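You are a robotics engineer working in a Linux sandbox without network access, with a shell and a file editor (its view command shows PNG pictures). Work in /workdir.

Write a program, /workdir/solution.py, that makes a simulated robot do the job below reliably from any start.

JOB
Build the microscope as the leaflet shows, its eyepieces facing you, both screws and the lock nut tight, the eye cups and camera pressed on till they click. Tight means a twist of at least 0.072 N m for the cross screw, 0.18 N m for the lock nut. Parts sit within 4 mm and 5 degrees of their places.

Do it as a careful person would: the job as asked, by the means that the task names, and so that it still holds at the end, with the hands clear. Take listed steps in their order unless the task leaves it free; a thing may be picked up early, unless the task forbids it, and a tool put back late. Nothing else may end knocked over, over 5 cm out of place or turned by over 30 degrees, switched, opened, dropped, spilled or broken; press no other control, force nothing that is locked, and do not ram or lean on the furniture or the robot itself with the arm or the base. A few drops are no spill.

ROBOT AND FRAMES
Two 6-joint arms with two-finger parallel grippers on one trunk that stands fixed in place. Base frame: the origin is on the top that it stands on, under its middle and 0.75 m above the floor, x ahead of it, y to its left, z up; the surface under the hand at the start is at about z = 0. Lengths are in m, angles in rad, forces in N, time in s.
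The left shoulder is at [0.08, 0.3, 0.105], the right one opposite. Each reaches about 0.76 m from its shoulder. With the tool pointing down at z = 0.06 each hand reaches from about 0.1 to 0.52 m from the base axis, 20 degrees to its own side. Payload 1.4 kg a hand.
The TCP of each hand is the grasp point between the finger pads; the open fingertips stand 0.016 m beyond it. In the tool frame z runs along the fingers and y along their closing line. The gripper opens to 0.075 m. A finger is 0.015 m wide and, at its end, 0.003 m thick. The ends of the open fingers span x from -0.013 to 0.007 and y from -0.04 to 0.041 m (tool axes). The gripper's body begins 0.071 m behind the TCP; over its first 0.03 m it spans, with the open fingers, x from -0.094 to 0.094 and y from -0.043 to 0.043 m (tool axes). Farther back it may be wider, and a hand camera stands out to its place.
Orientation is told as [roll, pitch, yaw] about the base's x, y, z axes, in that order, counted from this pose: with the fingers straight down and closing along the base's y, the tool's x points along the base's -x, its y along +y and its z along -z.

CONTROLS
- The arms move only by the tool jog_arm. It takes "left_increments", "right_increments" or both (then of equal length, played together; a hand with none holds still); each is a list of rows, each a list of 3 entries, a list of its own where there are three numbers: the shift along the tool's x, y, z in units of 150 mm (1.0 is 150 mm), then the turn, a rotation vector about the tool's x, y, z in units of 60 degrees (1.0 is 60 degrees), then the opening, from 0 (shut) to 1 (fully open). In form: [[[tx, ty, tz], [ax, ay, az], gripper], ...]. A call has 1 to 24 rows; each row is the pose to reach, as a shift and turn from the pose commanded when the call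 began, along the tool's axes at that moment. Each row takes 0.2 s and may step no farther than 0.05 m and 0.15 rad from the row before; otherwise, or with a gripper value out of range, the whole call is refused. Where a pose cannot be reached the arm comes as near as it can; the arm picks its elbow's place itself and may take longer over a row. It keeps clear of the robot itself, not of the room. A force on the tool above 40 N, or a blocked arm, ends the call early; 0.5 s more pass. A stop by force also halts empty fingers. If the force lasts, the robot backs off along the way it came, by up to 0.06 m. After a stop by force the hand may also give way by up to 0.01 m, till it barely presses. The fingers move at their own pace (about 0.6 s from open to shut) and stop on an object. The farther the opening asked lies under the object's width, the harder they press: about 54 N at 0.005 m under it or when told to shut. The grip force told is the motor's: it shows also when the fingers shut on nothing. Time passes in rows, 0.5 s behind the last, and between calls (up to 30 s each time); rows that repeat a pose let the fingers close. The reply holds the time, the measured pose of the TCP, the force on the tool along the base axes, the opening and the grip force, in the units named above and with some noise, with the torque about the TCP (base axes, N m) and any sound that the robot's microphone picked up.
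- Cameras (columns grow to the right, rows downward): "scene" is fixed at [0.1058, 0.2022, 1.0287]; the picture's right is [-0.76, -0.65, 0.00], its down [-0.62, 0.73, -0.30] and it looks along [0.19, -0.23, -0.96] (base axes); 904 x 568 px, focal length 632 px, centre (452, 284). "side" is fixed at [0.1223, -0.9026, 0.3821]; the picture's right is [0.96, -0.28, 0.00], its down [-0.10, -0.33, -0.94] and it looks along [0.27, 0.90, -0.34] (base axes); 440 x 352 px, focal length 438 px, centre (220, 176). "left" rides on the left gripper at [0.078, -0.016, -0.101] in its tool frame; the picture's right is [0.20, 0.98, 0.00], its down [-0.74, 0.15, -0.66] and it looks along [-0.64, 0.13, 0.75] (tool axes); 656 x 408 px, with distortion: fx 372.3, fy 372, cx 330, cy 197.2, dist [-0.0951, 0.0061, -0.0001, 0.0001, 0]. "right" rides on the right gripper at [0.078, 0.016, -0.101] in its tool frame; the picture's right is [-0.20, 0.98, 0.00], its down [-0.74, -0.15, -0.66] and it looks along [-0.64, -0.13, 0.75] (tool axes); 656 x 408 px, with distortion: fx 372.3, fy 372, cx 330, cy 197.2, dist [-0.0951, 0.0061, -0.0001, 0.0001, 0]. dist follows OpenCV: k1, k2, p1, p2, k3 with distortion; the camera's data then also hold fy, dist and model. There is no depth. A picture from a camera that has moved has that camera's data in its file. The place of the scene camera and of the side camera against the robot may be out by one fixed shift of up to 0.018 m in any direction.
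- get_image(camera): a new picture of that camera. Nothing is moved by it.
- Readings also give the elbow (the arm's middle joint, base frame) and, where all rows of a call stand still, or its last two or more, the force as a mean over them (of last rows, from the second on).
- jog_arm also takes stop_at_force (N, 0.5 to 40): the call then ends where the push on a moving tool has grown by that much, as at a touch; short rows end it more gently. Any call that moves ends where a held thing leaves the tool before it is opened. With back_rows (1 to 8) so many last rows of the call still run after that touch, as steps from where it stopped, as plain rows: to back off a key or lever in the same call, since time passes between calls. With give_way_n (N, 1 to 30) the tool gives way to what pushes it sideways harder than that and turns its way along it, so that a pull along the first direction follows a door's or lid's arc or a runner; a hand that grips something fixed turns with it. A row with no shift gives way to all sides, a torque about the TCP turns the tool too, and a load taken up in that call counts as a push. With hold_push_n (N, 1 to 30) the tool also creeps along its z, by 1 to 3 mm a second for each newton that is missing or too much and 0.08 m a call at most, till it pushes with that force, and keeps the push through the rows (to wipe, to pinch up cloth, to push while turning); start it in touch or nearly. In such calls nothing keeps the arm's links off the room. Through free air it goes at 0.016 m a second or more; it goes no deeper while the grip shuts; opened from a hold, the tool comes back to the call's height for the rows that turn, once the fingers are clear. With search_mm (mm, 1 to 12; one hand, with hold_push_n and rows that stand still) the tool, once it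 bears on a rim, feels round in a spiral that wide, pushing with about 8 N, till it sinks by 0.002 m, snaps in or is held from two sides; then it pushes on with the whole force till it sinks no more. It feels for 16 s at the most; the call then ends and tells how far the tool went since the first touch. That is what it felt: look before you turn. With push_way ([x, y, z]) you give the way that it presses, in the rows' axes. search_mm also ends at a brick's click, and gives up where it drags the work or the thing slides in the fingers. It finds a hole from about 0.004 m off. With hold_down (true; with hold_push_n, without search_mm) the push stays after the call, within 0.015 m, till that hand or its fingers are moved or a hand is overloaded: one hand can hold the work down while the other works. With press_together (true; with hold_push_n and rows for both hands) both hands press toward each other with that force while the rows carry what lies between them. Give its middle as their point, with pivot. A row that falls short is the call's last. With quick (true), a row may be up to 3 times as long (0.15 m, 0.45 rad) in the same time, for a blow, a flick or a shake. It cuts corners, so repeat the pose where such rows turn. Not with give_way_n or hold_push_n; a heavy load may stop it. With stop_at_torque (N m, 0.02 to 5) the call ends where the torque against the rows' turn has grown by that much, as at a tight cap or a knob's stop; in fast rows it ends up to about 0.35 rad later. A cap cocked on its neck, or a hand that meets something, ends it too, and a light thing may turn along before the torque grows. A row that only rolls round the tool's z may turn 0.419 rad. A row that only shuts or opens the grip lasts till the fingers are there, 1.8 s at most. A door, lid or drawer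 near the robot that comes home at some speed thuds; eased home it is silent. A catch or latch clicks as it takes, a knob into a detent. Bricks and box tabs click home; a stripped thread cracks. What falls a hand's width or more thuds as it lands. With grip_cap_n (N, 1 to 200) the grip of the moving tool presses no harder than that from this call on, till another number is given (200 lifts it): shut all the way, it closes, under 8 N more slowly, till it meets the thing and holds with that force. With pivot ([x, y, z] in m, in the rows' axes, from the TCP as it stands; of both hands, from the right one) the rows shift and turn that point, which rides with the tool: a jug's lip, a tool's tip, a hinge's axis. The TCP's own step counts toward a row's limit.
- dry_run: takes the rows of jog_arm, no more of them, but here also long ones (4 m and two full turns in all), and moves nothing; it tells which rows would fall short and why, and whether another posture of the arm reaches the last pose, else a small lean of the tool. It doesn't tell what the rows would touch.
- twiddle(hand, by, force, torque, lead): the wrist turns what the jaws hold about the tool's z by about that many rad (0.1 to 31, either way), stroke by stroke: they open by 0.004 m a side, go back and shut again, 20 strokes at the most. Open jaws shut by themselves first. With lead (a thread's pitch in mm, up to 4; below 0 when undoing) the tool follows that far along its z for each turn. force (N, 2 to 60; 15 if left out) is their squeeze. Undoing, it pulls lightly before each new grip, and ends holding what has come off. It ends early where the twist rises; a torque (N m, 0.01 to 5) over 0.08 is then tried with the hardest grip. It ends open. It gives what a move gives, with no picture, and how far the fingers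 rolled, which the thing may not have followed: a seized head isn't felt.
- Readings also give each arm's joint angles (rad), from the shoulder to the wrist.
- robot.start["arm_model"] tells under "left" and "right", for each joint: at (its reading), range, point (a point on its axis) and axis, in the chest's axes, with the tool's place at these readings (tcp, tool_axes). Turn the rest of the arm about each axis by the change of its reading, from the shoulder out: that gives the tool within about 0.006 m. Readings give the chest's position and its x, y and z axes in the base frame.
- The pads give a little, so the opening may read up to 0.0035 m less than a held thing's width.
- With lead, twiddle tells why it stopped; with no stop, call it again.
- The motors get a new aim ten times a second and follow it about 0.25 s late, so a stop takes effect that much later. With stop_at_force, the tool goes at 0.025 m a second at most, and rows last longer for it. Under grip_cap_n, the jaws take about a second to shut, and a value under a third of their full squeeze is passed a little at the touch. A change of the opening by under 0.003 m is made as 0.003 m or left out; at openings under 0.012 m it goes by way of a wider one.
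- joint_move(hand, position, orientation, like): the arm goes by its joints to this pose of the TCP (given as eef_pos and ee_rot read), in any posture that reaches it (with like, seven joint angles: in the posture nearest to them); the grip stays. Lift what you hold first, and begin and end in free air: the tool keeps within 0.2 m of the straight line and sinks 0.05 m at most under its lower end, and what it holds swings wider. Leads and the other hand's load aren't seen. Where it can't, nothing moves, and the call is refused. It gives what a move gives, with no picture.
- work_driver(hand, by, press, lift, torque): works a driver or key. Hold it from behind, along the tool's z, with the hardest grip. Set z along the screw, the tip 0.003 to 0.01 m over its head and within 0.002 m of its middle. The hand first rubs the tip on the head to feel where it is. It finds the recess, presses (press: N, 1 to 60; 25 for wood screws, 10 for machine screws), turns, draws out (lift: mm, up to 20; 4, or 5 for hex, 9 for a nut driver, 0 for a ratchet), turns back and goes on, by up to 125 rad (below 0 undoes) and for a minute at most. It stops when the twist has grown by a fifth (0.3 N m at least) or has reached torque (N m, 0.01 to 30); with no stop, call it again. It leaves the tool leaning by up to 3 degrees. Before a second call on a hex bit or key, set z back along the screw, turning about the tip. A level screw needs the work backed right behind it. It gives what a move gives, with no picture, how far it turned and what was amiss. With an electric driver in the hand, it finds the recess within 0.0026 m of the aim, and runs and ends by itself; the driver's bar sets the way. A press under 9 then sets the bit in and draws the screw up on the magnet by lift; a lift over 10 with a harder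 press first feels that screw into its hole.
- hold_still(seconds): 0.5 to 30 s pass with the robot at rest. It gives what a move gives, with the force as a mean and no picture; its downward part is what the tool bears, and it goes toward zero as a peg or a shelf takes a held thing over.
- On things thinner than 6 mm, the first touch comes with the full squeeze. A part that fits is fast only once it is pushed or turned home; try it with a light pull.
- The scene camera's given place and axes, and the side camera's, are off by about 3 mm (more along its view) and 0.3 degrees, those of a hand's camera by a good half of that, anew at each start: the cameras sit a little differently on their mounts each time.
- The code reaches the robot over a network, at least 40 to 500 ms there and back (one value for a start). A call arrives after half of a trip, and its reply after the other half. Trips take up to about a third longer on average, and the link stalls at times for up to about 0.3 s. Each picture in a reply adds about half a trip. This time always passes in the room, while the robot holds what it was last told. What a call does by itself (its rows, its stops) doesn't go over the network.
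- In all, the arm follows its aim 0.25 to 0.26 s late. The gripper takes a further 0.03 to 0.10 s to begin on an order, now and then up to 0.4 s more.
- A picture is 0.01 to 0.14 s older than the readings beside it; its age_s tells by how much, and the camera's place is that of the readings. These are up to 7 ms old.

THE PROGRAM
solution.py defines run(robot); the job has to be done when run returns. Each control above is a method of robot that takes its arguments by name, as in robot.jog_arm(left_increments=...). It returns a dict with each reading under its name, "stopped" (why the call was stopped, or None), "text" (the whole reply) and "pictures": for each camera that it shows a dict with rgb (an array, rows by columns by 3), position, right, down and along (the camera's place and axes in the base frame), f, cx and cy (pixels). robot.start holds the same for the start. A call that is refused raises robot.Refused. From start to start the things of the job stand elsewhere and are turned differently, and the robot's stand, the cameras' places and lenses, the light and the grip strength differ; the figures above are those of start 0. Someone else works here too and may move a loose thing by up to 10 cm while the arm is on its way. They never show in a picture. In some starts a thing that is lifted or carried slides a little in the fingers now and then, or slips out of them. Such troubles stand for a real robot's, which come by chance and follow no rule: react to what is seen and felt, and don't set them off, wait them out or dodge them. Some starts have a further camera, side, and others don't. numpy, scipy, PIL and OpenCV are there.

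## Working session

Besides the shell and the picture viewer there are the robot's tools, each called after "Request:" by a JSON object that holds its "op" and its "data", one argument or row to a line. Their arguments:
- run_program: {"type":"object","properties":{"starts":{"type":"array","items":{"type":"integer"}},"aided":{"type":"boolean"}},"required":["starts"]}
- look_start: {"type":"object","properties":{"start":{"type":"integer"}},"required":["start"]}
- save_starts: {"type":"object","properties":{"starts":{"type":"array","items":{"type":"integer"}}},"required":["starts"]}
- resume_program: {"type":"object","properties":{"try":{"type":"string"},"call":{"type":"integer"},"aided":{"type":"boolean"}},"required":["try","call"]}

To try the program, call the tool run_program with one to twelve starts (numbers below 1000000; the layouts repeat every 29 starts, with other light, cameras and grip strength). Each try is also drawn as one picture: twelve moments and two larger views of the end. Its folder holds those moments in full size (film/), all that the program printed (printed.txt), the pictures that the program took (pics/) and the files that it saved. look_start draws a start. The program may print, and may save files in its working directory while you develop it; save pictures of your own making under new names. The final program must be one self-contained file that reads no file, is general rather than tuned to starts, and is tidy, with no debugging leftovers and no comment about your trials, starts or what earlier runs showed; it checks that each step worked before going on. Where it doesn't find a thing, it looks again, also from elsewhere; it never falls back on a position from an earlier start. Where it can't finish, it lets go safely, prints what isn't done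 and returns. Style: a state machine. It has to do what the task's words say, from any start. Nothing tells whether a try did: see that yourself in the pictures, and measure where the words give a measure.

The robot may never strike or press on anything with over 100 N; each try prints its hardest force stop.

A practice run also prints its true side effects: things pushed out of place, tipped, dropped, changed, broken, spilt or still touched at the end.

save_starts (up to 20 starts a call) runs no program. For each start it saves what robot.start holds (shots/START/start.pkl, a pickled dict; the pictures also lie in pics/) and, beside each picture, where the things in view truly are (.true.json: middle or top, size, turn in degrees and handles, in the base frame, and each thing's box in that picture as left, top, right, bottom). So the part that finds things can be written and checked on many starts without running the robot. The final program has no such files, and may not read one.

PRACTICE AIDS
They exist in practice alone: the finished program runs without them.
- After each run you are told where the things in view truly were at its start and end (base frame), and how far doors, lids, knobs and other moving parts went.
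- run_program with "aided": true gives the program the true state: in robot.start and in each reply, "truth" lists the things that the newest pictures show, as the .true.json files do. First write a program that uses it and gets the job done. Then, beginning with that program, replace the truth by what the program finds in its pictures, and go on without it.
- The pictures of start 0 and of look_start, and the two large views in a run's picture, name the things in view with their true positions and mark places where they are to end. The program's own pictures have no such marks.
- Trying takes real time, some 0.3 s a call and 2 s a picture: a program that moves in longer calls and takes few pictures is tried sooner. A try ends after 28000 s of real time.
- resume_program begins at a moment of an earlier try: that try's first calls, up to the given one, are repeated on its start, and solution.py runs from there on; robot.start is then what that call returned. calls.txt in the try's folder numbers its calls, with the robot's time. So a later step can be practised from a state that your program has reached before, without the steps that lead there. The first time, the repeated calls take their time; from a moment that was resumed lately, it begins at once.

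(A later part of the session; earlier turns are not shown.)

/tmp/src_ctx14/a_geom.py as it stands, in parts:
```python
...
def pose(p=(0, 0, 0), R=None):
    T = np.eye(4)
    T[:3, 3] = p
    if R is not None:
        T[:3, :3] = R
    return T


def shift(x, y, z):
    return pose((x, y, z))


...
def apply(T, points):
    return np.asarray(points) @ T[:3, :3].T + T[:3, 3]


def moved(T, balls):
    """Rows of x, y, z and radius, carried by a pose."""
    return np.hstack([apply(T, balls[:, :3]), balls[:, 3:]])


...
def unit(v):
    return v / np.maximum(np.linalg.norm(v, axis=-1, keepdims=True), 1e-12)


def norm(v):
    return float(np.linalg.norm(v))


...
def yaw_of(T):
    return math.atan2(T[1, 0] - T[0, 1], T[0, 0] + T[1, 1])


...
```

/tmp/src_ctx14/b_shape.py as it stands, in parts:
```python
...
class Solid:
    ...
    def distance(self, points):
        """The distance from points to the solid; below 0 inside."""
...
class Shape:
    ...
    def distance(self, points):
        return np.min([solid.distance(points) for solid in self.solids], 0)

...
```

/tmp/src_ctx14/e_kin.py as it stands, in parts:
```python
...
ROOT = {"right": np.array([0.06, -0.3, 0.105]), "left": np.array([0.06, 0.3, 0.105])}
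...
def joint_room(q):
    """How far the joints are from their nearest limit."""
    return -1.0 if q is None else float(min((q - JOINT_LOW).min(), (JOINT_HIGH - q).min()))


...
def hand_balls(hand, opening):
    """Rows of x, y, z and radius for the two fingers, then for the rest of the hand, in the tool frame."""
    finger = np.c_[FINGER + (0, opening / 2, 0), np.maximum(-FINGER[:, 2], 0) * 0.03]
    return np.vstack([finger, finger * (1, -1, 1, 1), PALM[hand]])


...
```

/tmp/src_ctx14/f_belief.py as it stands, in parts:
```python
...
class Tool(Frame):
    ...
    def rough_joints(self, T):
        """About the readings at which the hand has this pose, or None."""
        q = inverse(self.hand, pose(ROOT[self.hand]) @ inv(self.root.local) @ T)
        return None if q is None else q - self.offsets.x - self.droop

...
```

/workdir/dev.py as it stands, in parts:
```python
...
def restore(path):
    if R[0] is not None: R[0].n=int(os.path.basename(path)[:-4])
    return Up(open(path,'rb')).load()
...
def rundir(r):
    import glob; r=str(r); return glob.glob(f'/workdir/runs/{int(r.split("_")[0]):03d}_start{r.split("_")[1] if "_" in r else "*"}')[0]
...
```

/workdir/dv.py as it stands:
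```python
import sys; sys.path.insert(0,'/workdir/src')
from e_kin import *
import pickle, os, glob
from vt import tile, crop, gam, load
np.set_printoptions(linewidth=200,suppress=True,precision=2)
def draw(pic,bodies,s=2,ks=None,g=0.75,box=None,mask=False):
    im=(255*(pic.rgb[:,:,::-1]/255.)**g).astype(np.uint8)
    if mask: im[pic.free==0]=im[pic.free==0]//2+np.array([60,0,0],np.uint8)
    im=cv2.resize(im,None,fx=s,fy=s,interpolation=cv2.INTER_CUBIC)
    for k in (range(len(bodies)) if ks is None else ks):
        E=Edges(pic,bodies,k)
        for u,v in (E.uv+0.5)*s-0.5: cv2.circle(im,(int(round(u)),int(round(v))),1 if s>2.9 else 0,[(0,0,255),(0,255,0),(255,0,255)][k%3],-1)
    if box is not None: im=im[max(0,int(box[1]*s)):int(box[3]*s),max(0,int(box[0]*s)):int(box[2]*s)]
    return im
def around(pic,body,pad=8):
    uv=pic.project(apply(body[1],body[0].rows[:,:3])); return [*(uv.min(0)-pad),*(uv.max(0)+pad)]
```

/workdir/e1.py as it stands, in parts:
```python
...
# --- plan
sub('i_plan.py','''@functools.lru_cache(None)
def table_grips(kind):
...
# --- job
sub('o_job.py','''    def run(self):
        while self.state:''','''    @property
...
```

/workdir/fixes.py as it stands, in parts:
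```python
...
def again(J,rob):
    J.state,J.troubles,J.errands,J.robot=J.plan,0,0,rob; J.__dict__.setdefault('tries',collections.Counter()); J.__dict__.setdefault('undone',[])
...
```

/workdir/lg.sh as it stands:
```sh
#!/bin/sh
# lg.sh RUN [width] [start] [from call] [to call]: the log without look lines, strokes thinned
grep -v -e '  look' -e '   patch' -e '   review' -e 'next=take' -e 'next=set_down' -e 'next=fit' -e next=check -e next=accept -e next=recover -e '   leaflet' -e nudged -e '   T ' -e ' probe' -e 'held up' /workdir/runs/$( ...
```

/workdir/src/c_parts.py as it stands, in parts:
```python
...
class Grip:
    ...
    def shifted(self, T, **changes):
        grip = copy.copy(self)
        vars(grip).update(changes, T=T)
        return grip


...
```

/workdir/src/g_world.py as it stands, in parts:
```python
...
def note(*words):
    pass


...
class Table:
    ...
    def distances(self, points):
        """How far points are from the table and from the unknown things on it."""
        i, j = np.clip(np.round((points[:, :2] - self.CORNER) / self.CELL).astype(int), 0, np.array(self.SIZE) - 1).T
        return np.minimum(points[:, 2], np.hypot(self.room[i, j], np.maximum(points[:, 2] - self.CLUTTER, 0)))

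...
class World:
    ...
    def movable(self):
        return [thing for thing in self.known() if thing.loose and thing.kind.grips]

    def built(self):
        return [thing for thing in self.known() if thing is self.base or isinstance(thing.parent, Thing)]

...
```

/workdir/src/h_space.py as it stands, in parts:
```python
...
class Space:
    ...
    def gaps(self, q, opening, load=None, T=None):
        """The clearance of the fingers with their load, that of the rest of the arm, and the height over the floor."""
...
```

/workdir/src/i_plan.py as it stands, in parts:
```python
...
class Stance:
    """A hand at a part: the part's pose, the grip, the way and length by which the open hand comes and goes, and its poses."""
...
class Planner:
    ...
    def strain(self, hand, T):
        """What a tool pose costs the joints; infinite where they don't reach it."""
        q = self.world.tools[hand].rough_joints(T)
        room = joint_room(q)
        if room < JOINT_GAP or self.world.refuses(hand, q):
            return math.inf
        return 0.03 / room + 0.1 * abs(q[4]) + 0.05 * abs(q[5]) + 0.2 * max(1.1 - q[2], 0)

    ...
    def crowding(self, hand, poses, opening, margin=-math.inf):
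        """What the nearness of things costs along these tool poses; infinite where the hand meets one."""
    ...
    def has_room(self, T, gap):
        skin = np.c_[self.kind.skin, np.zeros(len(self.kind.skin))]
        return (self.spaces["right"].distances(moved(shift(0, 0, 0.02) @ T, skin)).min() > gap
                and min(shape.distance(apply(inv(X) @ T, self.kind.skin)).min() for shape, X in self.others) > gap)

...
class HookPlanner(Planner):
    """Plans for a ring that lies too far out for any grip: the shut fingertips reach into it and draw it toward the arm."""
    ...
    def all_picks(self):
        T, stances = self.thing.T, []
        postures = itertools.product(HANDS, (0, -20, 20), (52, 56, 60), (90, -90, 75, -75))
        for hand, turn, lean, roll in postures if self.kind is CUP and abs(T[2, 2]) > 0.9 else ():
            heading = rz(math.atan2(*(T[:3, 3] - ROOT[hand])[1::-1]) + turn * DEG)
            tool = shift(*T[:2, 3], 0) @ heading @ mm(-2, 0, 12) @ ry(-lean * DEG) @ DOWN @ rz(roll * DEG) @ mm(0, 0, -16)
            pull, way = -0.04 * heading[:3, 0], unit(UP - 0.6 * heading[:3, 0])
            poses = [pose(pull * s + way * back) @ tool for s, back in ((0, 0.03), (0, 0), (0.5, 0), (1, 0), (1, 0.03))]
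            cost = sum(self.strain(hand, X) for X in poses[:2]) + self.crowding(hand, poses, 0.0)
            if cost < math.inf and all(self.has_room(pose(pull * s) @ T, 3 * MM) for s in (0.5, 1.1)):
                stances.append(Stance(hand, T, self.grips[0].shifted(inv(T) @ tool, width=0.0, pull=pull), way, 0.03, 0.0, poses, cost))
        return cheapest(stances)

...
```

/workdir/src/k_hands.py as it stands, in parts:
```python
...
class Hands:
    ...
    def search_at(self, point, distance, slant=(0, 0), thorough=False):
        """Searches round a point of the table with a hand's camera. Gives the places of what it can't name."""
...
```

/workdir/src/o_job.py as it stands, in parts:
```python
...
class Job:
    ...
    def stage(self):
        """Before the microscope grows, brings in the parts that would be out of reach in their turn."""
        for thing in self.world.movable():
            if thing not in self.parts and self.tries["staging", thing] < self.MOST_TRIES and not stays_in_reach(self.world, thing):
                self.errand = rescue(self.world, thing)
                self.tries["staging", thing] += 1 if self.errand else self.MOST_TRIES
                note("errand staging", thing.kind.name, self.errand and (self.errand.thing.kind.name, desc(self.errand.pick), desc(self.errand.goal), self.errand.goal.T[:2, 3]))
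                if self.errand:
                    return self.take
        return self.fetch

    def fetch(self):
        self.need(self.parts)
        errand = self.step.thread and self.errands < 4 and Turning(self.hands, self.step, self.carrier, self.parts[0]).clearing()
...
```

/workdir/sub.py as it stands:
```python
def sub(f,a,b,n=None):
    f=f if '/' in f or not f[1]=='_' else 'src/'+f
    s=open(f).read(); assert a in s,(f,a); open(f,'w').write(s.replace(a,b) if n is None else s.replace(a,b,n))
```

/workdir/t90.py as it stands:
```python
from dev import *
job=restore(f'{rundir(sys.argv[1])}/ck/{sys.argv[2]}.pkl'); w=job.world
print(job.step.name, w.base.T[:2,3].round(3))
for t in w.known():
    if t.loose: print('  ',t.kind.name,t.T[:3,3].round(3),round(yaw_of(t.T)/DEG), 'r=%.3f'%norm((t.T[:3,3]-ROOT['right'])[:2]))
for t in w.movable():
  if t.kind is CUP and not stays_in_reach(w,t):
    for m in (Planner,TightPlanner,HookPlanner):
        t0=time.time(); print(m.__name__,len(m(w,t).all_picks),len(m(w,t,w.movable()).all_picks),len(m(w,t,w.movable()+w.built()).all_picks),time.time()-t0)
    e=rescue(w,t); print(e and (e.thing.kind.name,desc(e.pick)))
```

```bash
cd /workdir; cat > t91.py <<'E'
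from dev import *
job=restore(f'{rundir(sys.argv[1])}/ck/{sys.argv[2]}.pkl'); w=job.world
t=max((t for t in w.movable() if t.kind is CUP),key=lambda t:norm(t.T[:3,3]-ROOT['right'])); T=t.T; hand='right'
P=HookPlanner(w,t,w.movable()); np.set_printoptions(precision=3,suppress=True); print(T[:3,3],[ (x.T[:3,3],yaw_of(x.T)) for x in w.things[-2:]])
for turn,lean,roll in itertools.product((10,20,30,40,50),(52,56,60,64),(90,-90,75,-75,105,-105)):
    heading = rz(math.atan2(*(T[:3, 3] - ROOT[hand])[1::-1]) + turn * DEG)
    tool = shift(*T[:2, 3], 0) @ heading @ mm(-2, 0, 12) @ ry(-lean * DEG) @ DOWN @ rz(roll * DEG) @ mm(0, 0, -16)
    q=w.tools[hand].rough_joints(tool)
    if q is not None and joint_room(q)>0.03:
        g=P.spaces[hand].gaps(q,0.0,T=tool)
        if g[1]>-0.003: print(turn,lean,roll,round(joint_room(q),3),np.round(np.array(g)*1e3,1))
E
python3 t91.py 68_46 201; sed -n 1,75p src/h_space.py
```

```text
[ 0.614 -0.75   0.   ] [(array([ 0.535, -0.489,  0.   ]), -0.01299634853768883), (array([ 0.531,  0.28 , -0.   ]), -0.009327279839223893)]
20 60 90 0.139 [9.4 6.  7.3]
20 64 90 0.3 [9.3 0.6 0.6]
20 64 75 0.234 [7.8 2.6 2.6]
30 60 -90 0.071 [-2.7 -1.4  7.3]
30 60 -75 0.336 [-2.7 -2.3  7.9]
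40 56 -75 0.064 [-2.   7.1  8.1]
40 60 -75 0.172 [0.9 9.2 7.9]
40 64 -75 0.216 [-0.1  2.6  2.6]
from h_find import *
# ---------------------------------------------------------------------------------------------
# Keeping clear of things, and paths round them.

FAR, AMPLE, ROOMY = 0.03, 0.024, 0.014
OPEN_HAND = {hand: hand_balls(hand, 75 * MM) for hand in HANDS}
PARK = {"right": np.array([-1.2, -0.3, 1.6, 1.0, 0, 0]), "left": np.array([1.2, -0.3, 1.6, 1.0, 0, 0])}


class Space:
    """What one arm has to keep clear of: the table up to a floor, these (shape, pose) pairs and the other arm.

    The robot keeps clear of itself in any case, so the room that it asks for may be reckoned with some lenience."""

    def __init__(self, world, hand, bodies, parked=False, floor=0.0, lenience=0.0):
        self.tool, other = world.tools[hand], world.tools[OTHER[hand]]
        self.table, self.floor, self.rng, self.lenience = world.table, floor, world.rng, lenience
        frames = other.frames(PARK[other.hand] if parked else other.q)
        self.other = np.vstack([arm_balls(frames), [*apply(frames[5], (-0.02, 0, -0.07)), 0.11]])
        self.bodies = [(shape, inv(T)) for shape, T in [*bodies, *ROBOT]]
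        self.centres = np.array([apply(inv(back), shape.centre) for shape, back in self.bodies])
        self.radii = np.array([shape.radius for shape, _ in self.bodies])

    def distances(self, balls, count=None):
        """How far each ball is from the first count bodies, up to FAR."""
        P, r = balls[:, :3], balls[:, 3]
        d = np.minimum(self.table.distances(P) - r, FAR)
        middle = (P.min(0) + P.max(0)) / 2
        reach = (np.linalg.norm(P - middle, axis=1) + r).max() + FAR
        for k in np.flatnonzero((np.linalg.norm(self.centres - middle, axis=1) < self.radii + reach)[:count]):
            shape, back = self.bodies[k]
            outside = np.maximum(np.abs(apply(back, P) - shape.centre) - (shape.high - shape.centre), 0)
            j = np.flatnonzero(np.sqrt((outside * outside).sum(1)) - r < d)
            if len(j):
                d[j] = np.minimum(d[j], shape.distance(apply(back, P[j])) - r[j])
        for *centre, radius in self.other[np.linalg.norm(self.other[:, :3] - middle, axis=1) < self.other[:, 3] + reach]:
            d = np.minimum(d, np.linalg.norm(P - centre, axis=1) - r - radius - 0.01)
        return d

    def from_feet(self, q, place):
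        """The robot keeps its hand out of a zone round each arm's foot. It goes by its readings and reckons with open fingers."""
        foot = ROOT["left" if place[1] > 0 else "right"] * (1, 1, 0)
        if norm(place - foot) > 0.32:
            return FAR
        balls = moved(forward(self.tool.hand, q), OPEN_HAND[self.tool.hand])
        return (FOOT_ZONE.distance(balls[:, :3] - foot) - balls[:, 3]).min()

    def gaps(self, q, opening, load=None, T=None):
        """The clearance of the fingers with their load, that of the rest of the arm, and the height over the floor."""
        frames = self.tool.frames(q)
        balls = hand_balls(self.tool.hand, opening)
        if load is not None:
            balls = np.vstack([np.c_[load, np.zeros(len(load))], balls])
        T = frames[5] if T is None else T
        balls = moved(T, balls)
        d, n = self.distances(balls), len(PALM[self.tool.hand])
        arm = arm_balls(frames)
        hand = moved(frames[5], PALM[self.tool.hand][-7:])
        own = np.linalg.norm(hand[:, None, :3] - arm[:8, :3], axis=2) - hand[:, 3:] - arm[:8, 3] + 0.01
        stretch = frames[0][:3, 0] @ (frames[4][:3, 3] - frames[0][:3, 3]) - 0.04
        pole = (np.hypot(arm[2:, 0], arm[2:, 1]) - arm[2:, 3]).min() - POLE.outer[0]
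        robot = min(own.min(), pole + self.lenience, self.from_feet(q, T[:3, 3])) + self.lenience
        body = min(d[-n:].min(), self.distances(arm[2:], -len(ROBOT)).min(), stretch, robot)
        return d[:-n].min(), body, (balls[:, 2] - balls[:, 3]).min() - self.floor

    def retreat(self, q, opening, load):
        """Joint steps along the shortest straight way out of a tight place. The tool tilts where a joint is at its end."""
        T, gaps = forward(self.tool.hand, q), np.array(self.gaps(q, opening, load))
        low, high, found = np.minimum(q, JOINT_LOW + 0.05), np.maximum(q, JOINT_HIGH - 0.05), []
        for way in (-T[:3, 2], unit(UP - T[:3, 2]), UP, unit(-T[:3, 2] * (1, 1, 0))) if gaps[:2].min() < ROOMY else ():
            steps = [q]
            while len(steps) < 15:
                p, X = steps[-1], pose(way * 0.012 * len(steps)) @ T
                for _ in range(3):
                    J, error = joint_motions(self.tool.hand, p), twist(inv(forward(self.tool.hand, p)) @ X)
```

View /workdir/runs/068_start46/film/11_2576s.png

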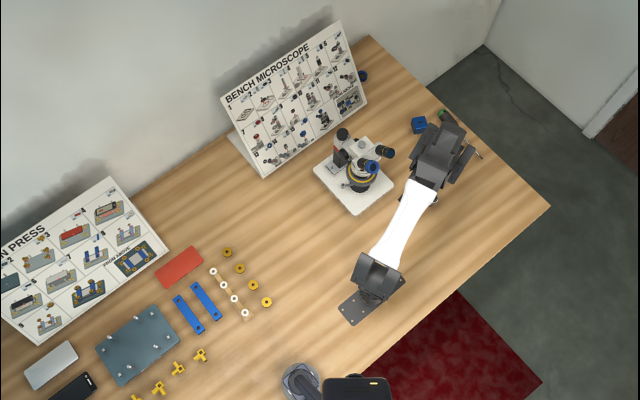

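```bash
cd /workdir; python3 - <<'E'
from sub import sub
sub('i_plan.py','''        postures = itertools.product(HANDS, (0, -20, 20), (52, 56, 60), (90, -90, 75, -75))
        for hand, turn, lean, roll in postures if self.kind is CUP and abs(T[2, 2]) > 0.9 else ():
            heading = rz(math.atan2(*(T[:3, 3] - ROOT[hand])[1::-1]) + turn * DEG)
            tool = shift(*T[:2, 3], 0) @ heading @ mm(-2, 0, 12) @ ry(-lean * DEG) @ DOWN @ rz(roll * DEG) @ mm(0, 0, -16)
            pull, way = -0.04 * heading[:3, 0], unit(UP - 0.6 * heading[:3, 0])
            poses = [pose(pull * s + way * back) @ tool for s, back in ((0, 0.03), (0, 0), (0.5, 0), (1, 0), (1, 0.03))]
            cost = sum(self.strain(hand, X) for X in poses[:2]) + self.crowding(hand, poses, 0.0)
            if cost < math.inf and all(self.has_room(pose(pull * s) @ T, 3 * MM) for s in (0.5, 1.1)):
                stances.append(Stance(hand, T, self.grips[0].shifted(inv(T) @ tool, width=0.0, pull=pull), way, 0.03, 0.0, poses, cost))
''','''        postures = itertools.product(HANDS, range(-40, 41, 5), (52, 56, 60, 62), (90, -90, 75, -75), (0, -25, 25))
        for hand, turn, lean, roll, veer in postures if self.kind is CUP and abs(T[2, 2]) > 0.9 else ():
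            heading = rz(math.atan2(*(T[:3, 3] - ROOT[hand])[1::-1]) + turn * DEG)
            tool = shift(*T[:2, 3], 0) @ heading @ mm(-2, 0, 12) @ ry(-lean * DEG) @ DOWN @ rz(roll * DEG) @ mm(0, 0, -16)
            pull, way = -0.04 * (heading @ rz(veer * DEG))[:3, 0], unit(UP - 0.6 * heading[:3, 0])
            poses = [pose(pull * s + way * back) @ tool for s, back in ((0, 0.03), (0, 0), (0.5, 0), (1, 0), (1, 0.03))]
            cost = sum(self.strain(hand, X) for X in poses[:2]) + 0.003 * abs(veer)
            cost += cost < math.inf and self.crowding(hand, poses, 0.0)
            if cost < math.inf and all(self.has_room(pose(pull * s) @ T, 3 * MM) for s in (0.5, 1.1)):
                stances.append(Stance(hand, T, self.grips[0].shifted(inv(T) @ tool, width=0.0, pull=pull), way, 0.03, 0.0, poses, cost))
''')
E
python3 t90.py 68_46 201 | tail -9;  python3 t90.py 68_46 1345 | tail -4; python3 t50.py 63_46 -v 2>&1 | cut -c1-170 | grep -v "True\|swing\|turn r"
```

```text
   leaflet [ 0.53  0.28 -0.  ] -1 r=0.747
Planner 0 0 0 0.024301528930664062
TightPlanner 0 0 0 0.7536566257476807
HookPlanner 0 0 0 1.6766855716705322
None
Planner 0 0 0 0.011503458023071289
TightPlanner 12 12 12 1.6163084506988525
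HookPlanner 183 455 455 6.21302056312561
('eye cup', 'r c0.5 l45 w34 h-55 z21')
Planner 0 0 0 0.029999971389770508
TightPlanner 0 0 0 0.7443156242370605
HookPlanner 0 0 0 1.9922759532928467
None
     errand staging eye cup ('zoom barrel', 'r c0.3 l45 w58 h-45 z82', 'r c0.3 l45 w58 h-75 z82', array([ 0.19, -0.7 ]))
     errand staging eye cup ('binocular head', 'r c2.9 l39 w28 h-49 z45', 'r c2.9 l39 w28 h-79 z45', array([ 0.08, -0.77]))
     errand staging eye cup None
     errand staging eye cup ('eye cup', 'r c0.5 l45 w34 h-55 z21', 'r c0.6 l45 w34 h-55 z21', array([ 0.29, -0.68]))
     errand staging camera ('camera', 'r c1.8 l61 w40 h-25 z47', 'r c1.0 l61 w40 h-0 z47', array([ 0.18, -0.51]))
     errand column column False r c0.6 l57 w20 h-0 z82 r c0.8 l57 w20 h-30 z82 [0.255 -0.235]
     errand left screw screw False r c0.5 l95 w9 h-34 z20 r c0.7 l95 w9 h-150 z20 [0.363 -0.59]
     errand right screw screw False r c3.0 l10 w19 h47^ z11 r c2.7 l10 w19 h-59 z11 [0.468 -0.655]
     errand staging eye cup ('eye cup', 'r c1.2 l0 w0 h-19 z20', 'r c1.2 l0 w0 h-19 z20', array([ 0.61, -0.75]))
     errand staging eye cup ('eye cup', 'r c0.6 l0 w0 h-25 z21', 'r c0.6 l0 w0 h-25 z21', array([ 0.58, -0.74]))
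     errand staging eye cup ('eye cup', 'r c0.6 l0 w0 h-31 z22', 'r c0.6 l0 w0 h-31 z22', array([ 0.55, -0.73]))
     errand staging eye cup ('eye cup', 'r c0.5 l45 w34 h-45 z22', 'r c0.8 l45 w34 h-60 z22', array([ 0.3 , -0.61]))
     errand long spacer long spacer False r c0.4 l57 w32 h-2 z62 r c0.5 l57 w32 h60 z62 [0.46 -0.245]
     straighten left clip [0.0 0.0 0.0|0.0 0.0 0.0] False
     errand short spacer short spacer False r c0.5 l20 w32 h60 z21 r c0.5 l20 w32 h-60 z21 [0.43 -0.305]
     pressing r c0.7 l0 w34 h-0 z19 0.1795
     pressing r c0.6 l10 w34 h-11 z19 0.2816
     pressing r c0.5 l57 w40 h-0 z32 0.08524
```

```bash
cd /workdir; cat > t91.py <<'E'
from dev import *
job=restore(f'{rundir(sys.argv[1])}/ck/{sys.argv[2]}.pkl'); w=job.world
t=max((t for t in w.movable() if t.kind is CUP),key=lambda t:norm(t.T[:3,3]-ROOT['right'])); T=t.T; hand='right'
P=HookPlanner(w,t,w.movable()); np.set_printoptions(precision=3,suppress=True); print(T[:3,3],w.refused)
for turn,lean,roll in itertools.product((15,20,25,40),(60,62),(90,75,-75)):
    heading = rz(math.atan2(*(T[:3, 3] - ROOT[hand])[1::-1]) + turn * DEG)
    tool = shift(*T[:2, 3], 0) @ heading @ mm(-2, 0, 12) @ ry(-lean * DEG) @ DOWN @ rz(roll * DEG) @ mm(0, 0, -16)
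    pull, way = -0.04 * heading[:3, 0], unit(UP - 0.6 * heading[:3, 0])
    poses = [pose(pull * s + way * back) @ tool for s, back in ((0, 0.03), (0, 0), (0.5, 0), (1, 0), (1, 0.03))]
    out=[]
    for X in poses:
        q=w.tools[hand].rough_joints(X)
        out.append('-' if q is None else '%.2f/%.0f/%.0f'%(joint_room(q),*np.array(P.spaces[hand].gaps(q,0.0,T=X))[:2]*1e3))
    print(turn,lean,roll,*out,[P.has_room(pose(pull * s) @ T, 3 * MM) for s in (0.5, 1.1)])
for dx in (0,-.02,-.04,-.06): print([round(w.table.distances(np.array([[T[0,3]+dx,T[1,3]+dy,0.02]]))[0]*1e3) for dy in (-.02,0,.02,.04)])
E
python3 t91.py 68_46 201
```

```text
[ 0.614 -0.75   0.   ] []
15 60 90 0.47/16/6 0.33/9/1 0.54/9/-10 0.71/-1/-5 0.80/15/19 [np.True_, np.True_]
15 60 75 0.40/18/21 0.24/8/0 0.49/8/-2 0.67/8/-7 0.75/16/22 [np.True_, np.True_]
15 60 -75 0.53/-2/-2 0.53/0/-11 0.53/-2/-10 0.52/-2/4 0.52/1/29 [np.True_, np.True_]
15 62 90 0.53/15/3 0.39/9/1 0.59/9/-10 0.75/-2/-5 0.80/15/18 [np.True_, np.True_]
15 62 75 0.47/18/18 0.32/8/-0 0.54/8/-8 0.71/8/-10 0.80/16/19 [np.True_, np.True_]
15 62 -75 0.54/-2/-3 0.54/-0/-11 0.54/-2/-10 0.53/-2/3 0.53/1/29 [np.True_, np.True_]
20 60 90 0.32/22/9 0.14/9/6 0.41/9/-10 0.59/3/-8 0.68/19/15 [np.True_, np.True_]
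20 60 75 0.23/23/20 0.00/8/9 0.34/8/-4 0.54/8/-10 0.64/21/18 [np.True_, np.True_]
20 60 -75 0.47/-2/7 0.47/-1/-11 0.46/-2/-2 0.46/-2/9 0.45/4/30 [np.True_, np.True_]
20 62 90 0.39/21/6 0.23/9/4 0.47/9/-10 0.64/3/-10 0.73/17/13 [np.True_, np.True_]
20 62 75 0.32/22/17 0.14/8/6 0.41/8/-5 0.60/8/-10 0.69/21/15 [np.True_, np.True_]
20 62 -75 0.48/-2/6 0.48/-2/-11 0.47/-2/-3 0.47/-1/6 0.46/4/30 [np.True_, np.True_]
25 60 90 0.07/28/11 - 0.21/9/-10 0.43/8/-10 0.53/20/11 [np.True_, np.True_]
25 60 75 -0.15/27/18 - 0.12/8/-3 0.38/8/-10 0.48/27/15 [np.True_, np.True_]
25 60 -75 0.40/-2/16 0.41/-3/-10 0.40/-2/-3 0.38/-2/9 0.37/9/30 [np.True_, np.True_]
25 62 90 0.18/27/8 -0.13/9/4 0.28/9/-10 0.49/8/-10 0.58/18/9 [np.True_, np.True_]
25 62 75 0.08/27/14 - 0.22/8/-3 0.44/8/-10 0.54/24/12 [np.True_, np.True_]
25 62 -75 0.41/-1/15 0.42/-3/-11 0.41/-2/-7 0.40/-2/6 0.39/9/30 [np.True_, np.True_]
40 60 90 - - - - - [np.True_, np.True_]
40 60 75 - - - - - [np.True_, np.True_]
40 60 -75 0.16/1/18 0.17/1/9 0.15/1/4 0.12/8/-0 0.11/21/15 [np.True_, np.True_]
40 62 90 - - - - - [np.True_, np.True_]
40 62 75 - - - - - [np.True_, np.True_]
40 62 -75 0.18/1/16 0.19/0/6 0.17/1/4 0.15/8/-0 0.13/18/13 [np.True_, np.True_]
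[20, 20, 20, 20]
[20, 20, 20, 20]
[20, 20, 20, 20]
[20, 20, 20, 20]
```

```bash
cd /workdir; cat > t91.py <<'E'
from dev import *
job=restore(f'{rundir(sys.argv[1])}/ck/{sys.argv[2]}.pkl'); w=job.world
t=max((t for t in w.movable() if t.kind is CUP),key=lambda t:norm(t.T[:3,3]-ROOT['right'])); T=t.T; hand='right'
P=HookPlanner(w,t,w.movable()); np.set_printoptions(precision=3,suppress=True)
res=[]
for turn,lean,roll in itertools.product(range(20,66,5),(48,52,56,60,63),list(range(-110,-40,5))+list(range(50,110,10))):
    heading = rz(math.atan2(*(T[:3, 3] - ROOT[hand])[1::-1]) + turn * DEG)
    tool = shift(*T[:2, 3], 0) @ heading @ mm(-2, 0, 12) @ ry(-lean * DEG) @ DOWN @ rz(roll * DEG) @ mm(0, 0, -16)
    pull = -0.06 * heading[:3, 0]
    poses = [pose(pull * s) @ tool for s in np.linspace(0,1,5)]
    qs=[w.tools[hand].rough_joints(X) for X in poses]
    if min(map(joint_room,qs))<0.03: continue
    g=np.array([P.spaces[hand].gaps(q,0.0,T=X)[:2] for q,X in zip(qs,poses)])*1e3
    res.append((g.min(),turn,lean,roll,round(min(map(joint_room,qs)),2),g.T.round()))
for r in sorted(res,key=lambda r:-r[0])[:12]: print(*r[1:5],r[5].tolist())
E
python3 t91.py 68_46 201; sed -n 75,127p src/e_kin.py
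```

```text
40 60 -60 0.13 [[1.0, -1.0, 1.0, 7.0, 3.0], [8.0, 0.0, 5.0, 6.0, 8.0]]
40 60 -65 0.19 [[1.0, -1.0, 1.0, 7.0, -2.0], [11.0, 6.0, 8.0, 6.0, 8.0]]
40 60 -75 0.1 [[1.0, -1.0, 1.0, 8.0, -2.0], [9.0, 8.0, -0.0, -0.0, 4.0]]
40 60 -70 0.19 [[1.0, -1.0, 1.0, 7.0, -2.0], [10.0, 9.0, 5.0, 1.0, 5.0]]
40 63 -70 0.22 [[0.0, -2.0, 1.0, 7.0, -2.0], [6.0, 4.0, 2.0, -0.0, 3.0]]
40 63 -65 0.31 [[1.0, -2.0, 1.0, 7.0, -2.0], [6.0, 2.0, 4.0, 4.0, 4.0]]
35 60 -70 0.29 [[-2.0, -0.0, -0.0, 3.0, 7.0], [5.0, 5.0, 2.0, 10.0, 10.0]]
40 63 -75 0.13 [[0.0, -2.0, 1.0, 8.0, -2.0], [4.0, 4.0, -0.0, -0.0, 3.0]]
35 60 -80 0.11 [[-2.0, -0.0, -0.0, 3.0, 3.0], [5.0, 8.0, 8.0, 8.0, 8.0]]
35 56 -65 0.15 [[-2.0, -2.0, 1.0, 3.0, 7.0], [2.0, 2.0, 4.0, 12.0, 18.0]]
40 56 -75 0.06 [[-2.0, -1.0, 1.0, 8.0, 3.0], [7.0, 8.0, 1.0, -0.0, 7.0]]
35 60 -65 0.34 [[-2.0, -0.0, -0.0, 3.0, 7.0], [5.0, -1.0, 1.0, 10.0, 12.0]]
def finger_hulls(hand, opening):
    """Convex pieces of the gripper that the hand's camera sees, in the tool frame."""
    tip = [(7.5, 0, 16), (7.5, 2.5, 16), (-6, 0, 17), (-6, 2.5, 17), (7.5, 6.3, -10), (7.5, 0.5, -10), (-24, 0, -10)]
    blade = [(7.5, 6.3, -10), (7.5, 0.5, -10), (-24, 0, -10), (-60, 0, -52), (7, 3, -52), (6.5, 24, -49),
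             (6, 24.2, -59), (6, 24, -75), (6, 3, -75), (-60, 0, -75)]
    rack = [(x, y, z) for x in (6.5, -8) for y in (24, -35) for z in (-59.5, -80)]
    rail = [(x, y, z) for x in (3, -45) for y in (-52, 52) for z in (-67, -85)]
    side = -1 if hand == "right" else 1
    pieces = [(np.array(piece) * MM + [0, opening / 2, 0]) * [1, s, 1] for piece in (tip, blade) for s in (1, -1)]
    return pieces + [(np.array(rack) * MM + [0, opening / 2, 0]) * [1, side, 1], np.array(rail) * MM]


def grid(xs, ys, zs):
    return np.stack(np.meshgrid(xs, ys, zs), -1).reshape(-1, 3)


def finger_points():
    """Points over the finger on the side of +y, its inner face at y = 0."""
    points = []
    for z in (16, 12, 7, 1, -6, -14, -23, -32, -41, -50, -59):
        back, thick = np.interp(-z, (-16, 58), (-6, -94)), np.interp(-z, (-16, 50), (3, 24))
        xs = np.linspace(7, back, max(int((7 - back) / (5 if z > -10 else 9)), 2) + 1)
        points += [(x, 0, z) for x in xs] + [(x, thick, z) for x in xs]
    return np.array(points) * MM


def hand_balls(hand, opening):
    """Rows of x, y, z and radius for the two fingers, then for the rest of the hand, in the tool frame."""
    finger = np.c_[FINGER + (0, opening / 2, 0), np.maximum(-FINGER[:, 2], 0) * 0.03]
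    return np.vstack([finger, finger * (1, -1, 1, 1), PALM[hand]])


def palm_balls(hand):
    """Rows of x, y, z and radius that cover the gripper's body and its camera, in the tool frame."""
    side = 1 if hand == "right" else -1
    rail = [(*p, 10) for p in grid(np.linspace(-84, -3, 7), np.linspace(-43, 43, 7), (-69, -80))]
    motor = [(-44, 0, z, 36) for z in (-105, -130, -155)]
    camera = [(x, 16 * side, z, r) for x, z, r in ((78, -101, 17), (85, -109, 17), (58, -110, 11), (42, -112, 11), (26, -112, 11), (10, -112, 11))]
    return np.array(rail + motor + camera) * MM


def arm_balls(frames):
    """Rows of x, y, z and radius that cover the upper arm, the forearm and the wrist."""
    _, upper, fore, wrist, palm, _ = frames
    places = np.array([T[:3, 3] for T in (upper, fore, wrist, palm)])
    return np.c_[np.vstack([ARM_SHARES @ places, apply(palm, (-0.065, 0, 0))]), ARM_RADII]


FINGER = finger_points()
FINGERTIP, TIP_CORNERS = np.array([0, 0, 16]) * MM, np.array([(7, 0, 16), (-6, 0, 16)]) * MM
PALM = {hand: palm_balls(hand) for hand in HANDS}
ARM_SHARES = np.array([np.roll((1 - s, s, 0, 0), k) for k, n in enumerate((5, 6, 2)) for s in np.arange(1, n + 1) / n])
ARM_RADII = np.array([0.055] * 11 + [0.045] * 3)
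```

```bash
cd /workdir; python3 - <<'E'
import sys; sys.argv=['x']
from dev import *
for n in (201,1345):
  job=restore(f'{rundir("68_46")}/ck/{n}.pkl'); w=job.world; tb=w.table
  bad=~(tb.bare|~tb.taken)
  i0,j0=int((0.42+.06)/.005),int((-0.86+.9)/.005)
  print(n,'rows x from .42, cols y from -.86')
  for i in range(i0,i0+48,2): print('%.2f'%(i*.005-.06),''.join('#' if bad[i,j] else '.' if tb.bare[i,j] else ' ' for j in range(j0,j0+50)))
E
```

```text
201 rows x from .42, cols y from -.86
0.42 ...       ........................................
0.43 ... .. .   .................  ....................
0.44 .....     ...................   ..................
0.45 .............................   ............      
0.46 .............................   ..........        
0.47 ................#.#.##.......  ...........        
0.48 ......................#..................       ..
0.49 .........................................       ..
0.50 ..................................................
0.51 ..        ........................................
0.52            .......................................
0.53            .....................                  
0.54           ......................                  
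0.55 ....      .....................                   
0.56 ..............................                    
0.57 ..............................                    
0.58 .............................                     
0.59 ............................                      
0.60 .................... .   ...                      
0.61 ..................        .                       
0.62 .................         .                       
0.63 ..................      ..                        
0.64 ..........................                        
0.65 .........................                         
1345 rows x from .42, cols y from -.86
0.42 ..................................................
0.43 ..................................................
0.44 .............................   ..................
0.45 .............................   ............      
0.46 .............................   ..........        
0.47 .............................  ...........        
0.48 .........................................       ..
0.49 .........................................       ..
0.50 ..................................................
0.51 ..................................................
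0.52 ..................................................
0.53 ................................                  
0.54 ................................                  
0.55 ...............................                   
0.56 ..............................                    
0.57 ..............................                    
0.58 .............................                     
0.59 ............................                      
0.60 .................... .   ...                      
0.61 ..................        .                       
0.62 .................         .                       
0.63 ..................      ..                        
0.64 ..........................                        
0.65 .........................                         
```

```bash
cd /workdir; cat > t91.py <<'E'
from dev import *
job=restore(f'{rundir(sys.argv[1])}/ck/{sys.argv[2]}.pkl'); w=job.world
t=max((t for t in w.movable() if t.kind is CUP),key=lambda t:norm(t.T[:3,3]-ROOT['right'])); T=t.T; hand='right'
P=HookPlanner(w,t,w.movable()); np.set_printoptions(precision=3,suppress=True)
turn,lean,roll=20,60,90
heading = rz(math.atan2(*(T[:3, 3] - ROOT[hand])[1::-1]) + turn * DEG)
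tool = shift(*T[:2, 3], 0) @ heading @ mm(-2, 0, 12) @ ry(-lean * DEG) @ DOWN @ rz(roll * DEG) @ mm(0, 0, -16)
print(tool)
for s in np.linspace(0,1.5,7):
    X=pose(-0.04*s*heading[:3,0])@tool; b0=hand_balls(hand,0.); b=moved(X,b0)
    o=min(((sh.distance(apply(inv(Y),b[:,:3]))-b[:,3]).min(),int((sh.distance(apply(inv(Y),b[:,:3]))-b[:,3]).argmin()),k) for k,(sh,Y) in enumerate(P.others))
    print(s,round(o[0]*1e3),b0[o[1]]*1e3,b[o[1]],P.others[o[2]][1][:3,3])
E
python3 t91.py 68_46 1345; grep -n "^DOWN" src/*.py
```

```text
[[ 0.322  0.473  0.82   0.605]
 [ 0.947 -0.161 -0.279 -0.745]
 [-0.     0.866 -0.5    0.02 ]
 [ 0.     0.     0.     1.   ]]
0.0 6 [  78.   16. -101.   17.] [ 0.555 -0.645  0.084  0.017] [ 0.536 -0.488  0.   ]
0.25 15 [  78.   16. -101.   17.] [ 0.545 -0.642  0.084  0.017] [ 0.536 -0.488  0.   ]
0.5 17 [  7.  -24.  -50.    1.5] [ 0.536 -0.714  0.024  0.002] [ 0.536 -0.488  0.   ]
0.75 17 [  7.    -21.136 -41.      1.23 ] [ 0.535 -0.714  0.022  0.001] [ 0.536 -0.488  0.   ]
1.0 17 [  7.    -18.273 -32.      0.96 ] [ 0.534 -0.713  0.02   0.001] [ 0.536 -0.488  0.   ]
1.25 17 [  7.    -15.409 -23.      0.69 ] [ 0.533 -0.713  0.018  0.001] [ 0.536 -0.488  0.   ]
1.5 17 [  7.    -12.545 -14.      0.42 ] [ 0.533 -0.713  0.016  0.   ] [ 0.536 -0.488  0.   ]
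src/c_parts.py:6:DOWN = np.diag([-1.0, 1, -1, 1])
```

```bash
cd /workdir; cat >> t91.py <<'E'
pull, way = -0.04 * heading[:3, 0], unit(UP - 0.6 * heading[:3, 0])
poses = [pose(pull * s + way * back) @ tool for s, back in ((0, 0.03), (0, 0), (0.5, 0), (1, 0), (1, 0.03))]
for P in (P,HookPlanner(w,t,w.movable()+w.built())):
  for X in poses:
    q=w.tools[hand].rough_joints(X); print(joint_room(q),np.array(P.spaces[hand].gaps(q,0.0,T=X))*1e3,P.strain(hand,X))
E
python3 t91.py 68_46 1345 | tail -10; grep -n "def chart" -A22 src/h_find.py
```

```text
0.26261981598547807 [ 21.599 -18.764  32.986] 0.29485774199859993
0.04432159725482798 [  9.402 -12.532   7.261] inf
0.3611753811701947 [  9.402 -16.213   7.261] 0.2442190372686642
0.5574537759293079 [  9.402 -13.346   7.261] 0.17661487862417255
0.6523729710146329 [ 21.25  -22.639  32.986] 0.15094844523168746
0.26261981598547807 [21.599 30.    32.986] 0.29485774199859993
0.04432159725482798 [9.402 6.416 7.261] inf
0.3611753811701947 [9.402 7.261 7.261] 0.2442190372686642
0.5574537759293079 [9.402 7.261 7.261] 0.17661487862417255
0.6523729710146329 [21.25  30.    32.986] 0.15094844523168746
278:    def chart(self):
279-        table = self.world.table
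280-        seen = apply(self.back, table.points)
281-        uv = self.picture.project(seen)
282-        near = (seen[:, 2] > 0.05) & (np.hypot(seen[:, 0], seen[:, 1]) < 1.3 * seen[:, 2])
283-        light = cv2.GaussianBlur(self.light, (0, 0), 1.3)
284-        edges = np.hypot(cv2.Sobel(light, -1, 1, 0), cv2.Sobel(light, -1, 0, 1)) > 0.3
285-        marred = cv2.dilate(cv2.erode(self.open, np.ones((5, 5), np.uint8)) & (edges | ~self.wood), np.ones((5, 5), np.uint8))
286-        masks = (self.open & self.wood, self.open & ~self.wood, marred)
287-        table.mark(*(near & (self.picture.sample(mask, uv, cv2.INTER_NEAREST) > 0) for mask in masks), self.world.known())
```

```bash
cd /workdir; python3 - <<'E'
from sub import sub
sub('i_plan.py','''range(-40, 41, 5), (52, 56, 60, 62), (90, -90, 75, -75), (0, -25, 25))
        for hand, turn, lean, roll, veer in''','''np.arange(-30, 31, 2.5), (48, 52, 56, 60, 62), (90, -90, 75, -75))
        for hand, turn, lean, roll in''')
sub('i_plan.py','-0.04 * (heading @ rz(veer * DEG))[:3, 0]','-0.04 * heading[:3, 0]')
sub('i_plan.py','''poses[:2]) + 0.003 * abs(veer)
''','''poses[:2]) + 0.02 * lean
''')
sub('o_job.py','''self.tries["staging", thing] < self.MOST_TRIES and not''','''self.tries["staging", thing] < 3 * self.MOST_TRIES and not''')
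sub('o_job.py','''                if self.errand:
                    return self.take
        return self.fetch
''','''                if self.errand:
                    return self.take
                self.hands.search_at(0.75 * thing.T[:3, 3] + 0.25 * ROOT["right"], 0.26)
                return self.plan
        return self.fetch
''')
E
cat >> fixes.py <<'E'
def stg(J,rob):
    again(J,rob); J.tries.clear(); d0=Hands.draw_in
    def d(H,t,s):
        tr=lambda:[x['centre'] for x in rob.truth if 'cup' in x['name']]
        note('HOOK',t.T[:3,3],tr()); d0(H,t,s); note('HOOKED',t.T[:3,3],tr())
    Hands.draw_in=d
E
cat rs.sh; ./rs.sh 068_start46 201 4 stg; cat solution.py
```

```text
#!/bin/sh
# rs.sh TRY CALL UPTO [fixname]: write a solution.py that resumes the job (TRY - = fresh)
if [ "$1" = - ]; then R=None; else R="('$1',$2)"; fi
printf "import sys; sys.path.insert(0,'/workdir')\nfrom fixes import *\ndef run(robot): go(robot,$R,$3,${4:-None})\n" > /workdir/solution.py
import sys; sys.path.insert(0,'/workdir')
from fixes import *
def run(robot): go(robot,('068_start46',201),4,stg)
```

Request:
{"op": "resume_program", "data": {
  "try": "068_start46",
  "call": 201,
  "aided": true
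}}

```text
start 46: the program ran to its end; ended at 675 s after 205 calls; force stops 0; side effects: none; picture: runs/072_start46/film.png
truly, at the start (base frame, m): microscope base middle [0.362, -0.49, 0.015], turned -90.0 degrees; stage disc middle [0.196, -0.291, 0.004], turned 1.0 degrees; stage clip middle [0.2, -0.362, 0.009], turned -134.0 degrees; stage clip middle [0.222, -0.464, 0.009], turned -84.0 degrees; upright column middle [0.475, -0.218, 0.089], turned 0.0 degrees; long spacer middle [0.649, -0.213, 0.035], turned -177.0 degrees; ring lamp middle [0.394, -0.325, 0.01], turned -108.0 degrees; short spacer middle [0.517, -0.131, 0.01], turned -118.0 degrees; focus arm middle [0.359, -0.138, 0.025], turned -99.0 degrees; zoom barrel middle [0.478, -0.63, 0.051], turned -84.0 degrees; binocular head middle [0.466, -0.745, 0.031], turned -90.0 degrees; eyepiece middle [0.387, -0.645, 0.022], turned -65.0 degrees; eyepiece middle [0.086, -0.589, 0.022], turned -127.0 degrees; camera tube middle [0.157, -0.62, 0.021], turned -101.0 degrees; cross screw middle [0.296, -0.599, 0.004], turned 142.0 degrees; cross screw middle [0.497, -0.56, 0.004], turned -43.0 degrees
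truly, at the end (base frame, m): microscope base middle [0.362, -0.49, 0.015], turned -90.0 degrees; stage clip middle [0.349, -0.457, 0.027], turned -118.0 degrees; upright column middle [0.422, -0.49, 0.107], turned -90.0 degrees; long spacer middle [0.649, -0.213, 0.035], turned -177.0 degrees; ring lamp middle [0.394, -0.325, 0.01], turned -108.0 degrees; short spacer middle [0.517, -0.131, 0.01], turned -118.0 degrees; focus arm middle [0.359, -0.138, 0.025], turned -99.0 degrees; zoom barrel middle [0.104, -0.717, 0.051], turned -129.0 degrees; binocular head middle [0.26, -0.261, 0.031], turned -120.0 degrees; eyepiece middle [0.387, -0.645, 0.022], turned -65.0 degrees; eyepiece middle [0.086, -0.589, 0.022], turned -127.0 degrees; camera tube middle [0.157, -0.62, 0.021], turned -101.0 degrees; cross screw middle [0.497, -0.56, 0.004], turned -43.0 degrees; lock nut middle [0.168, -0.219, 0.009], turned -15.0 degrees; eye cup middle [0.298, -0.707, 0.008], turned 100.0 degrees; eye cup middle [0.623, -0.754, 0.008], turned -79.0 degrees
```

```bash
cd /workdir; grep "errand\|HOOK\|TROUBLE\|!" runs/072_start46/log.txt | cut -c1-190 | head -30
```

```text
201 errand staging eye cup None
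203 errand staging eye cup ('binocular head', 'r c0.8 l33 w56 h4 z31', 'r c0.5 l33 w56 h-30 z31', array([ 0.26, -0.26]))
231 errand staging eye cup None
235 errand staging eye cup None
237 errand staging eye cup ('eye cup', 'r c0.5 l45 w34 h-55 z21', 'r c0.7 l45 w34 h-55 z21', array([ 0.29, -0.7 ]))
254    ! stopped in row 1 (right hand): the held thing left the tool; the commanded pose is now the measured one
263 errand staging camera ('camera', 'r c1.8 l61 w40 h-24 z47', 'r c1.0 l61 w40 h-0 z47', array([ 0.18, -0.49]))
285 TROUBLE the camera is not in its place
289 errand staging camera ('camera', 'r c2.5 l57 w40 h-31 z36', 'r c1.1 l57 w40 h30 z36', array([ 0.32, -0.65]))
314 errand column column False r c0.6 l57 w20 h0 z82 r c0.9 l57 w20 h-90 z82 [0.175 -0.46]
340 errand column column True r c1.5 l33 w20 h-90^ z86 r c1.2 l33 w20 h-90^ z86 b0.4 [0.413 -0.486]
```

```bash
cd /workdir; ls runs/072_start46/ck | tr '\n' ' '; cat > t92.py <<'E'
from dev import *
job=restore(f'{rundir(sys.argv[1])}/ck/{sys.argv[2]}.pkl'); w=job.world
t=max((t for t in w.movable() if t.kind is CUP),key=lambda t:norm(t.T[:3,3]-ROOT['right'])); T=t.T; hand='right'
P=HookPlanner(w,t); np.set_printoptions(precision=3,suppress=True); print(T[:3,3],w.things[-2].T[:3,3],w.things[-1].T[:3,3])
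for turn,lean,roll in itertools.product((12.5,15,17.5,20),(60,62),(90,75)):
    heading = rz(math.atan2(*(T[:3, 3] - ROOT[hand])[1::-1]) + turn * DEG)
    tool = shift(*T[:2, 3], 0) @ heading @ mm(-2, 0, 12) @ ry(-lean * DEG) @ DOWN @ rz(roll * DEG) @ mm(0, 0, -16)
    pull, way = -0.04 * heading[:3, 0], unit(UP - 0.6 * heading[:3, 0])
    poses = [pose(pull * s + way * back) @ tool for s, back in ((0, 0.03), (0, 0), (0.5, 0), (1, 0), (1, 0.03))]
    out=[]
    for X in poses:
        q=w.tools[hand].rough_joints(X)
        out.append('-' if q is None else '%.2f/%.0f/%.0f'%(joint_room(q),*np.array(P.spaces[hand].gaps(q,0.0,T=X))[:2]*1e3))
    print(turn,lean,roll,*out)
E
python3 t92.py 72_46 235; ./lg.sh 72 150 46 263 289 | grep -v "look "
```

```text
201.pkl 203.pkl 221.pkl 231.pkl 235.pkl 237.pkl 255.pkl 263.pkl 285.pkl 289.pkl 304.pkl 314.pkl 330.pkl 340.pkl 354.pkl 401.pkl 406.pkl [ 0.614 -0.75   0.   ] [ 0.535 -0.489  0.   ] [ 0.53  0.28 -0.  ]
12.5 60 90 0.53/12/22 0.39/2/-3 0.60/7/7 0.76/7/7 0.78/11/30
12.5 60 75 0.46/15/21 0.32/-1/-4 0.54/8/9 0.72/8/9 0.80/13/30
12.5 62 90 0.58/12/22 0.45/1/-2 0.65/6/4 0.76/6/4 0.77/11/30
12.5 62 75 0.52/15/20 0.39/-0/-5 0.60/8/6 0.76/8/6 0.85/13/30
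15 60 90 0.47/12/22 0.33/-1/-1 0.55/4/7 0.72/9/7 0.80/15/30
15 60 75 0.40/18/22 0.24/-2/-4 0.49/3/9 0.67/8/9 0.76/16/30
15 62 90 0.53/11/22 0.39/-1/-1 0.59/5/4 0.76/9/4 0.80/15/30
15 62 75 0.47/18/21 0.33/-4/-5 0.54/4/6 0.71/8/6 0.80/15/30
17.5 60 90 0.40/8/18 0.25/-2/-6 0.48/-0/7 0.66/9/7 0.75/18/30
17.5 60 75 0.33/20/19 0.15/-2/-5 0.42/-0/9 0.61/8/9 0.70/18/30
17.5 62 90 0.47/7/18 0.32/-3/-5 0.54/0/4 0.70/9/4 0.79/18/30
17.5 62 75 0.40/19/18 0.25/-4/-7 0.48/1/6 0.66/8/6 0.75/18/30
20 60 90 0.32/5/15 0.14/-6/-10 0.41/-1/6 0.60/9/7 0.69/21/30
20 60 75 0.24/20/15 0.01/-2/-6 0.35/-2/7 0.55/8/9 0.64/21/30
20 62 90 0.39/4/14 0.23/-6/-9 0.47/-3/4 0.64/9/4 0.73/21/29
20 62 75 0.32/18/14 0.14/-4/-8 0.41/-3/6 0.60/8/6 0.69/21/30
263 == column next=plan t=459 cpu=14
263 == column next=stage t=459 cpu=14
263 errand staging camera ('camera', 'r c1.8 l61 w40 h-24 z47', 'r c1.0 l61 w40 h-0 z47', array([ 0.18, -0.49]))
282 grip camera 0.0422 [-2.0 -0.8 -0.2|-0.1 -0.2 -0.3]
285 TROUBLE the camera is not in its place
289 == column next=plan t=502 cpu=17
289 == column next=stage t=502 cpu=17
289 errand staging camera ('camera', 'r c2.5 l57 w40 h-31 z36', 'r c1.1 l57 w40 h30 z36', array([ 0.32, -0.65]))
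```

```bash
cd /workdir; python3 - <<'E'
import sys; sys.argv=['x']
from dev import *
for n in (235,):
  job=restore(f'{rundir("72_46")}/ck/{n}.pkl'); w=job.world; tb=w.table
  bad=~(tb.bare|~tb.taken)
  i0,j0=int((0.50+.06)/.005),int((-0.80+.9)/.005)
  print(n,'rows x from .5, cols y from -.80')
  for i in range(i0,i0+26,1): print('%.3f'%(i*.005-.06),''.join('#' if bad[i,j] else '.' if tb.bare[i,j] else ' ' for j in range(j0,j0+40)))
E
python3 ov.py 72_46 233 235 -s 0.8; ls runs/072_start46/o | sort -n | head -30 | tr '\n' ' '
```

```text
235 rows x from .5, cols y from -.80
0.500 ........................................
0.505 ........................................
0.510 ........................................
0.515 ........................................
0.520 ........................................
0.525 ........................................
0.530 .....................                   
0.535 .....................                   
0.540 .....................                   
0.545 .....................                   
0.550 .....................                   
0.555 .....................                   
0.560 .....................                   
0.565 .....................                   
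0.570 .....................                   
0.575 .....................                   
0.580 ..................                      
0.585 ..................                      
0.590 .................                       
0.595 .................                       
0.600 ......... .   ...                       
0.605 ........      ...                       
0.610 .......        .                        
0.615 .......        .                        
0.620 ......         .                        
0.625 .......                                 
233 base:271/0.90 lamp:278/0.89 head:271/0.53 arm:118/0.80 colum:105/0.83 block:48/0.80 disc:35/0.96 cup:25/0.93 space:26/0.83 eyepi:25/0.87 clip:6/0.73
235 base:220/0.81 camer:97/0.79 eyepi:96/0.83 disc:59/0.83 clip:31/0.92 screw:26/0.85
203.z 205.z 209.z 212.z 224.z 231.z 235.z 237.z 239.z 243.z 246.z 257.z 263.z 267.z 271.z 274.z 289.z 291.z 295.z 297.z 307.z 314.z 318.z 322.z 324.z 333.z 340.z 344.z 347.z 356.z 
```

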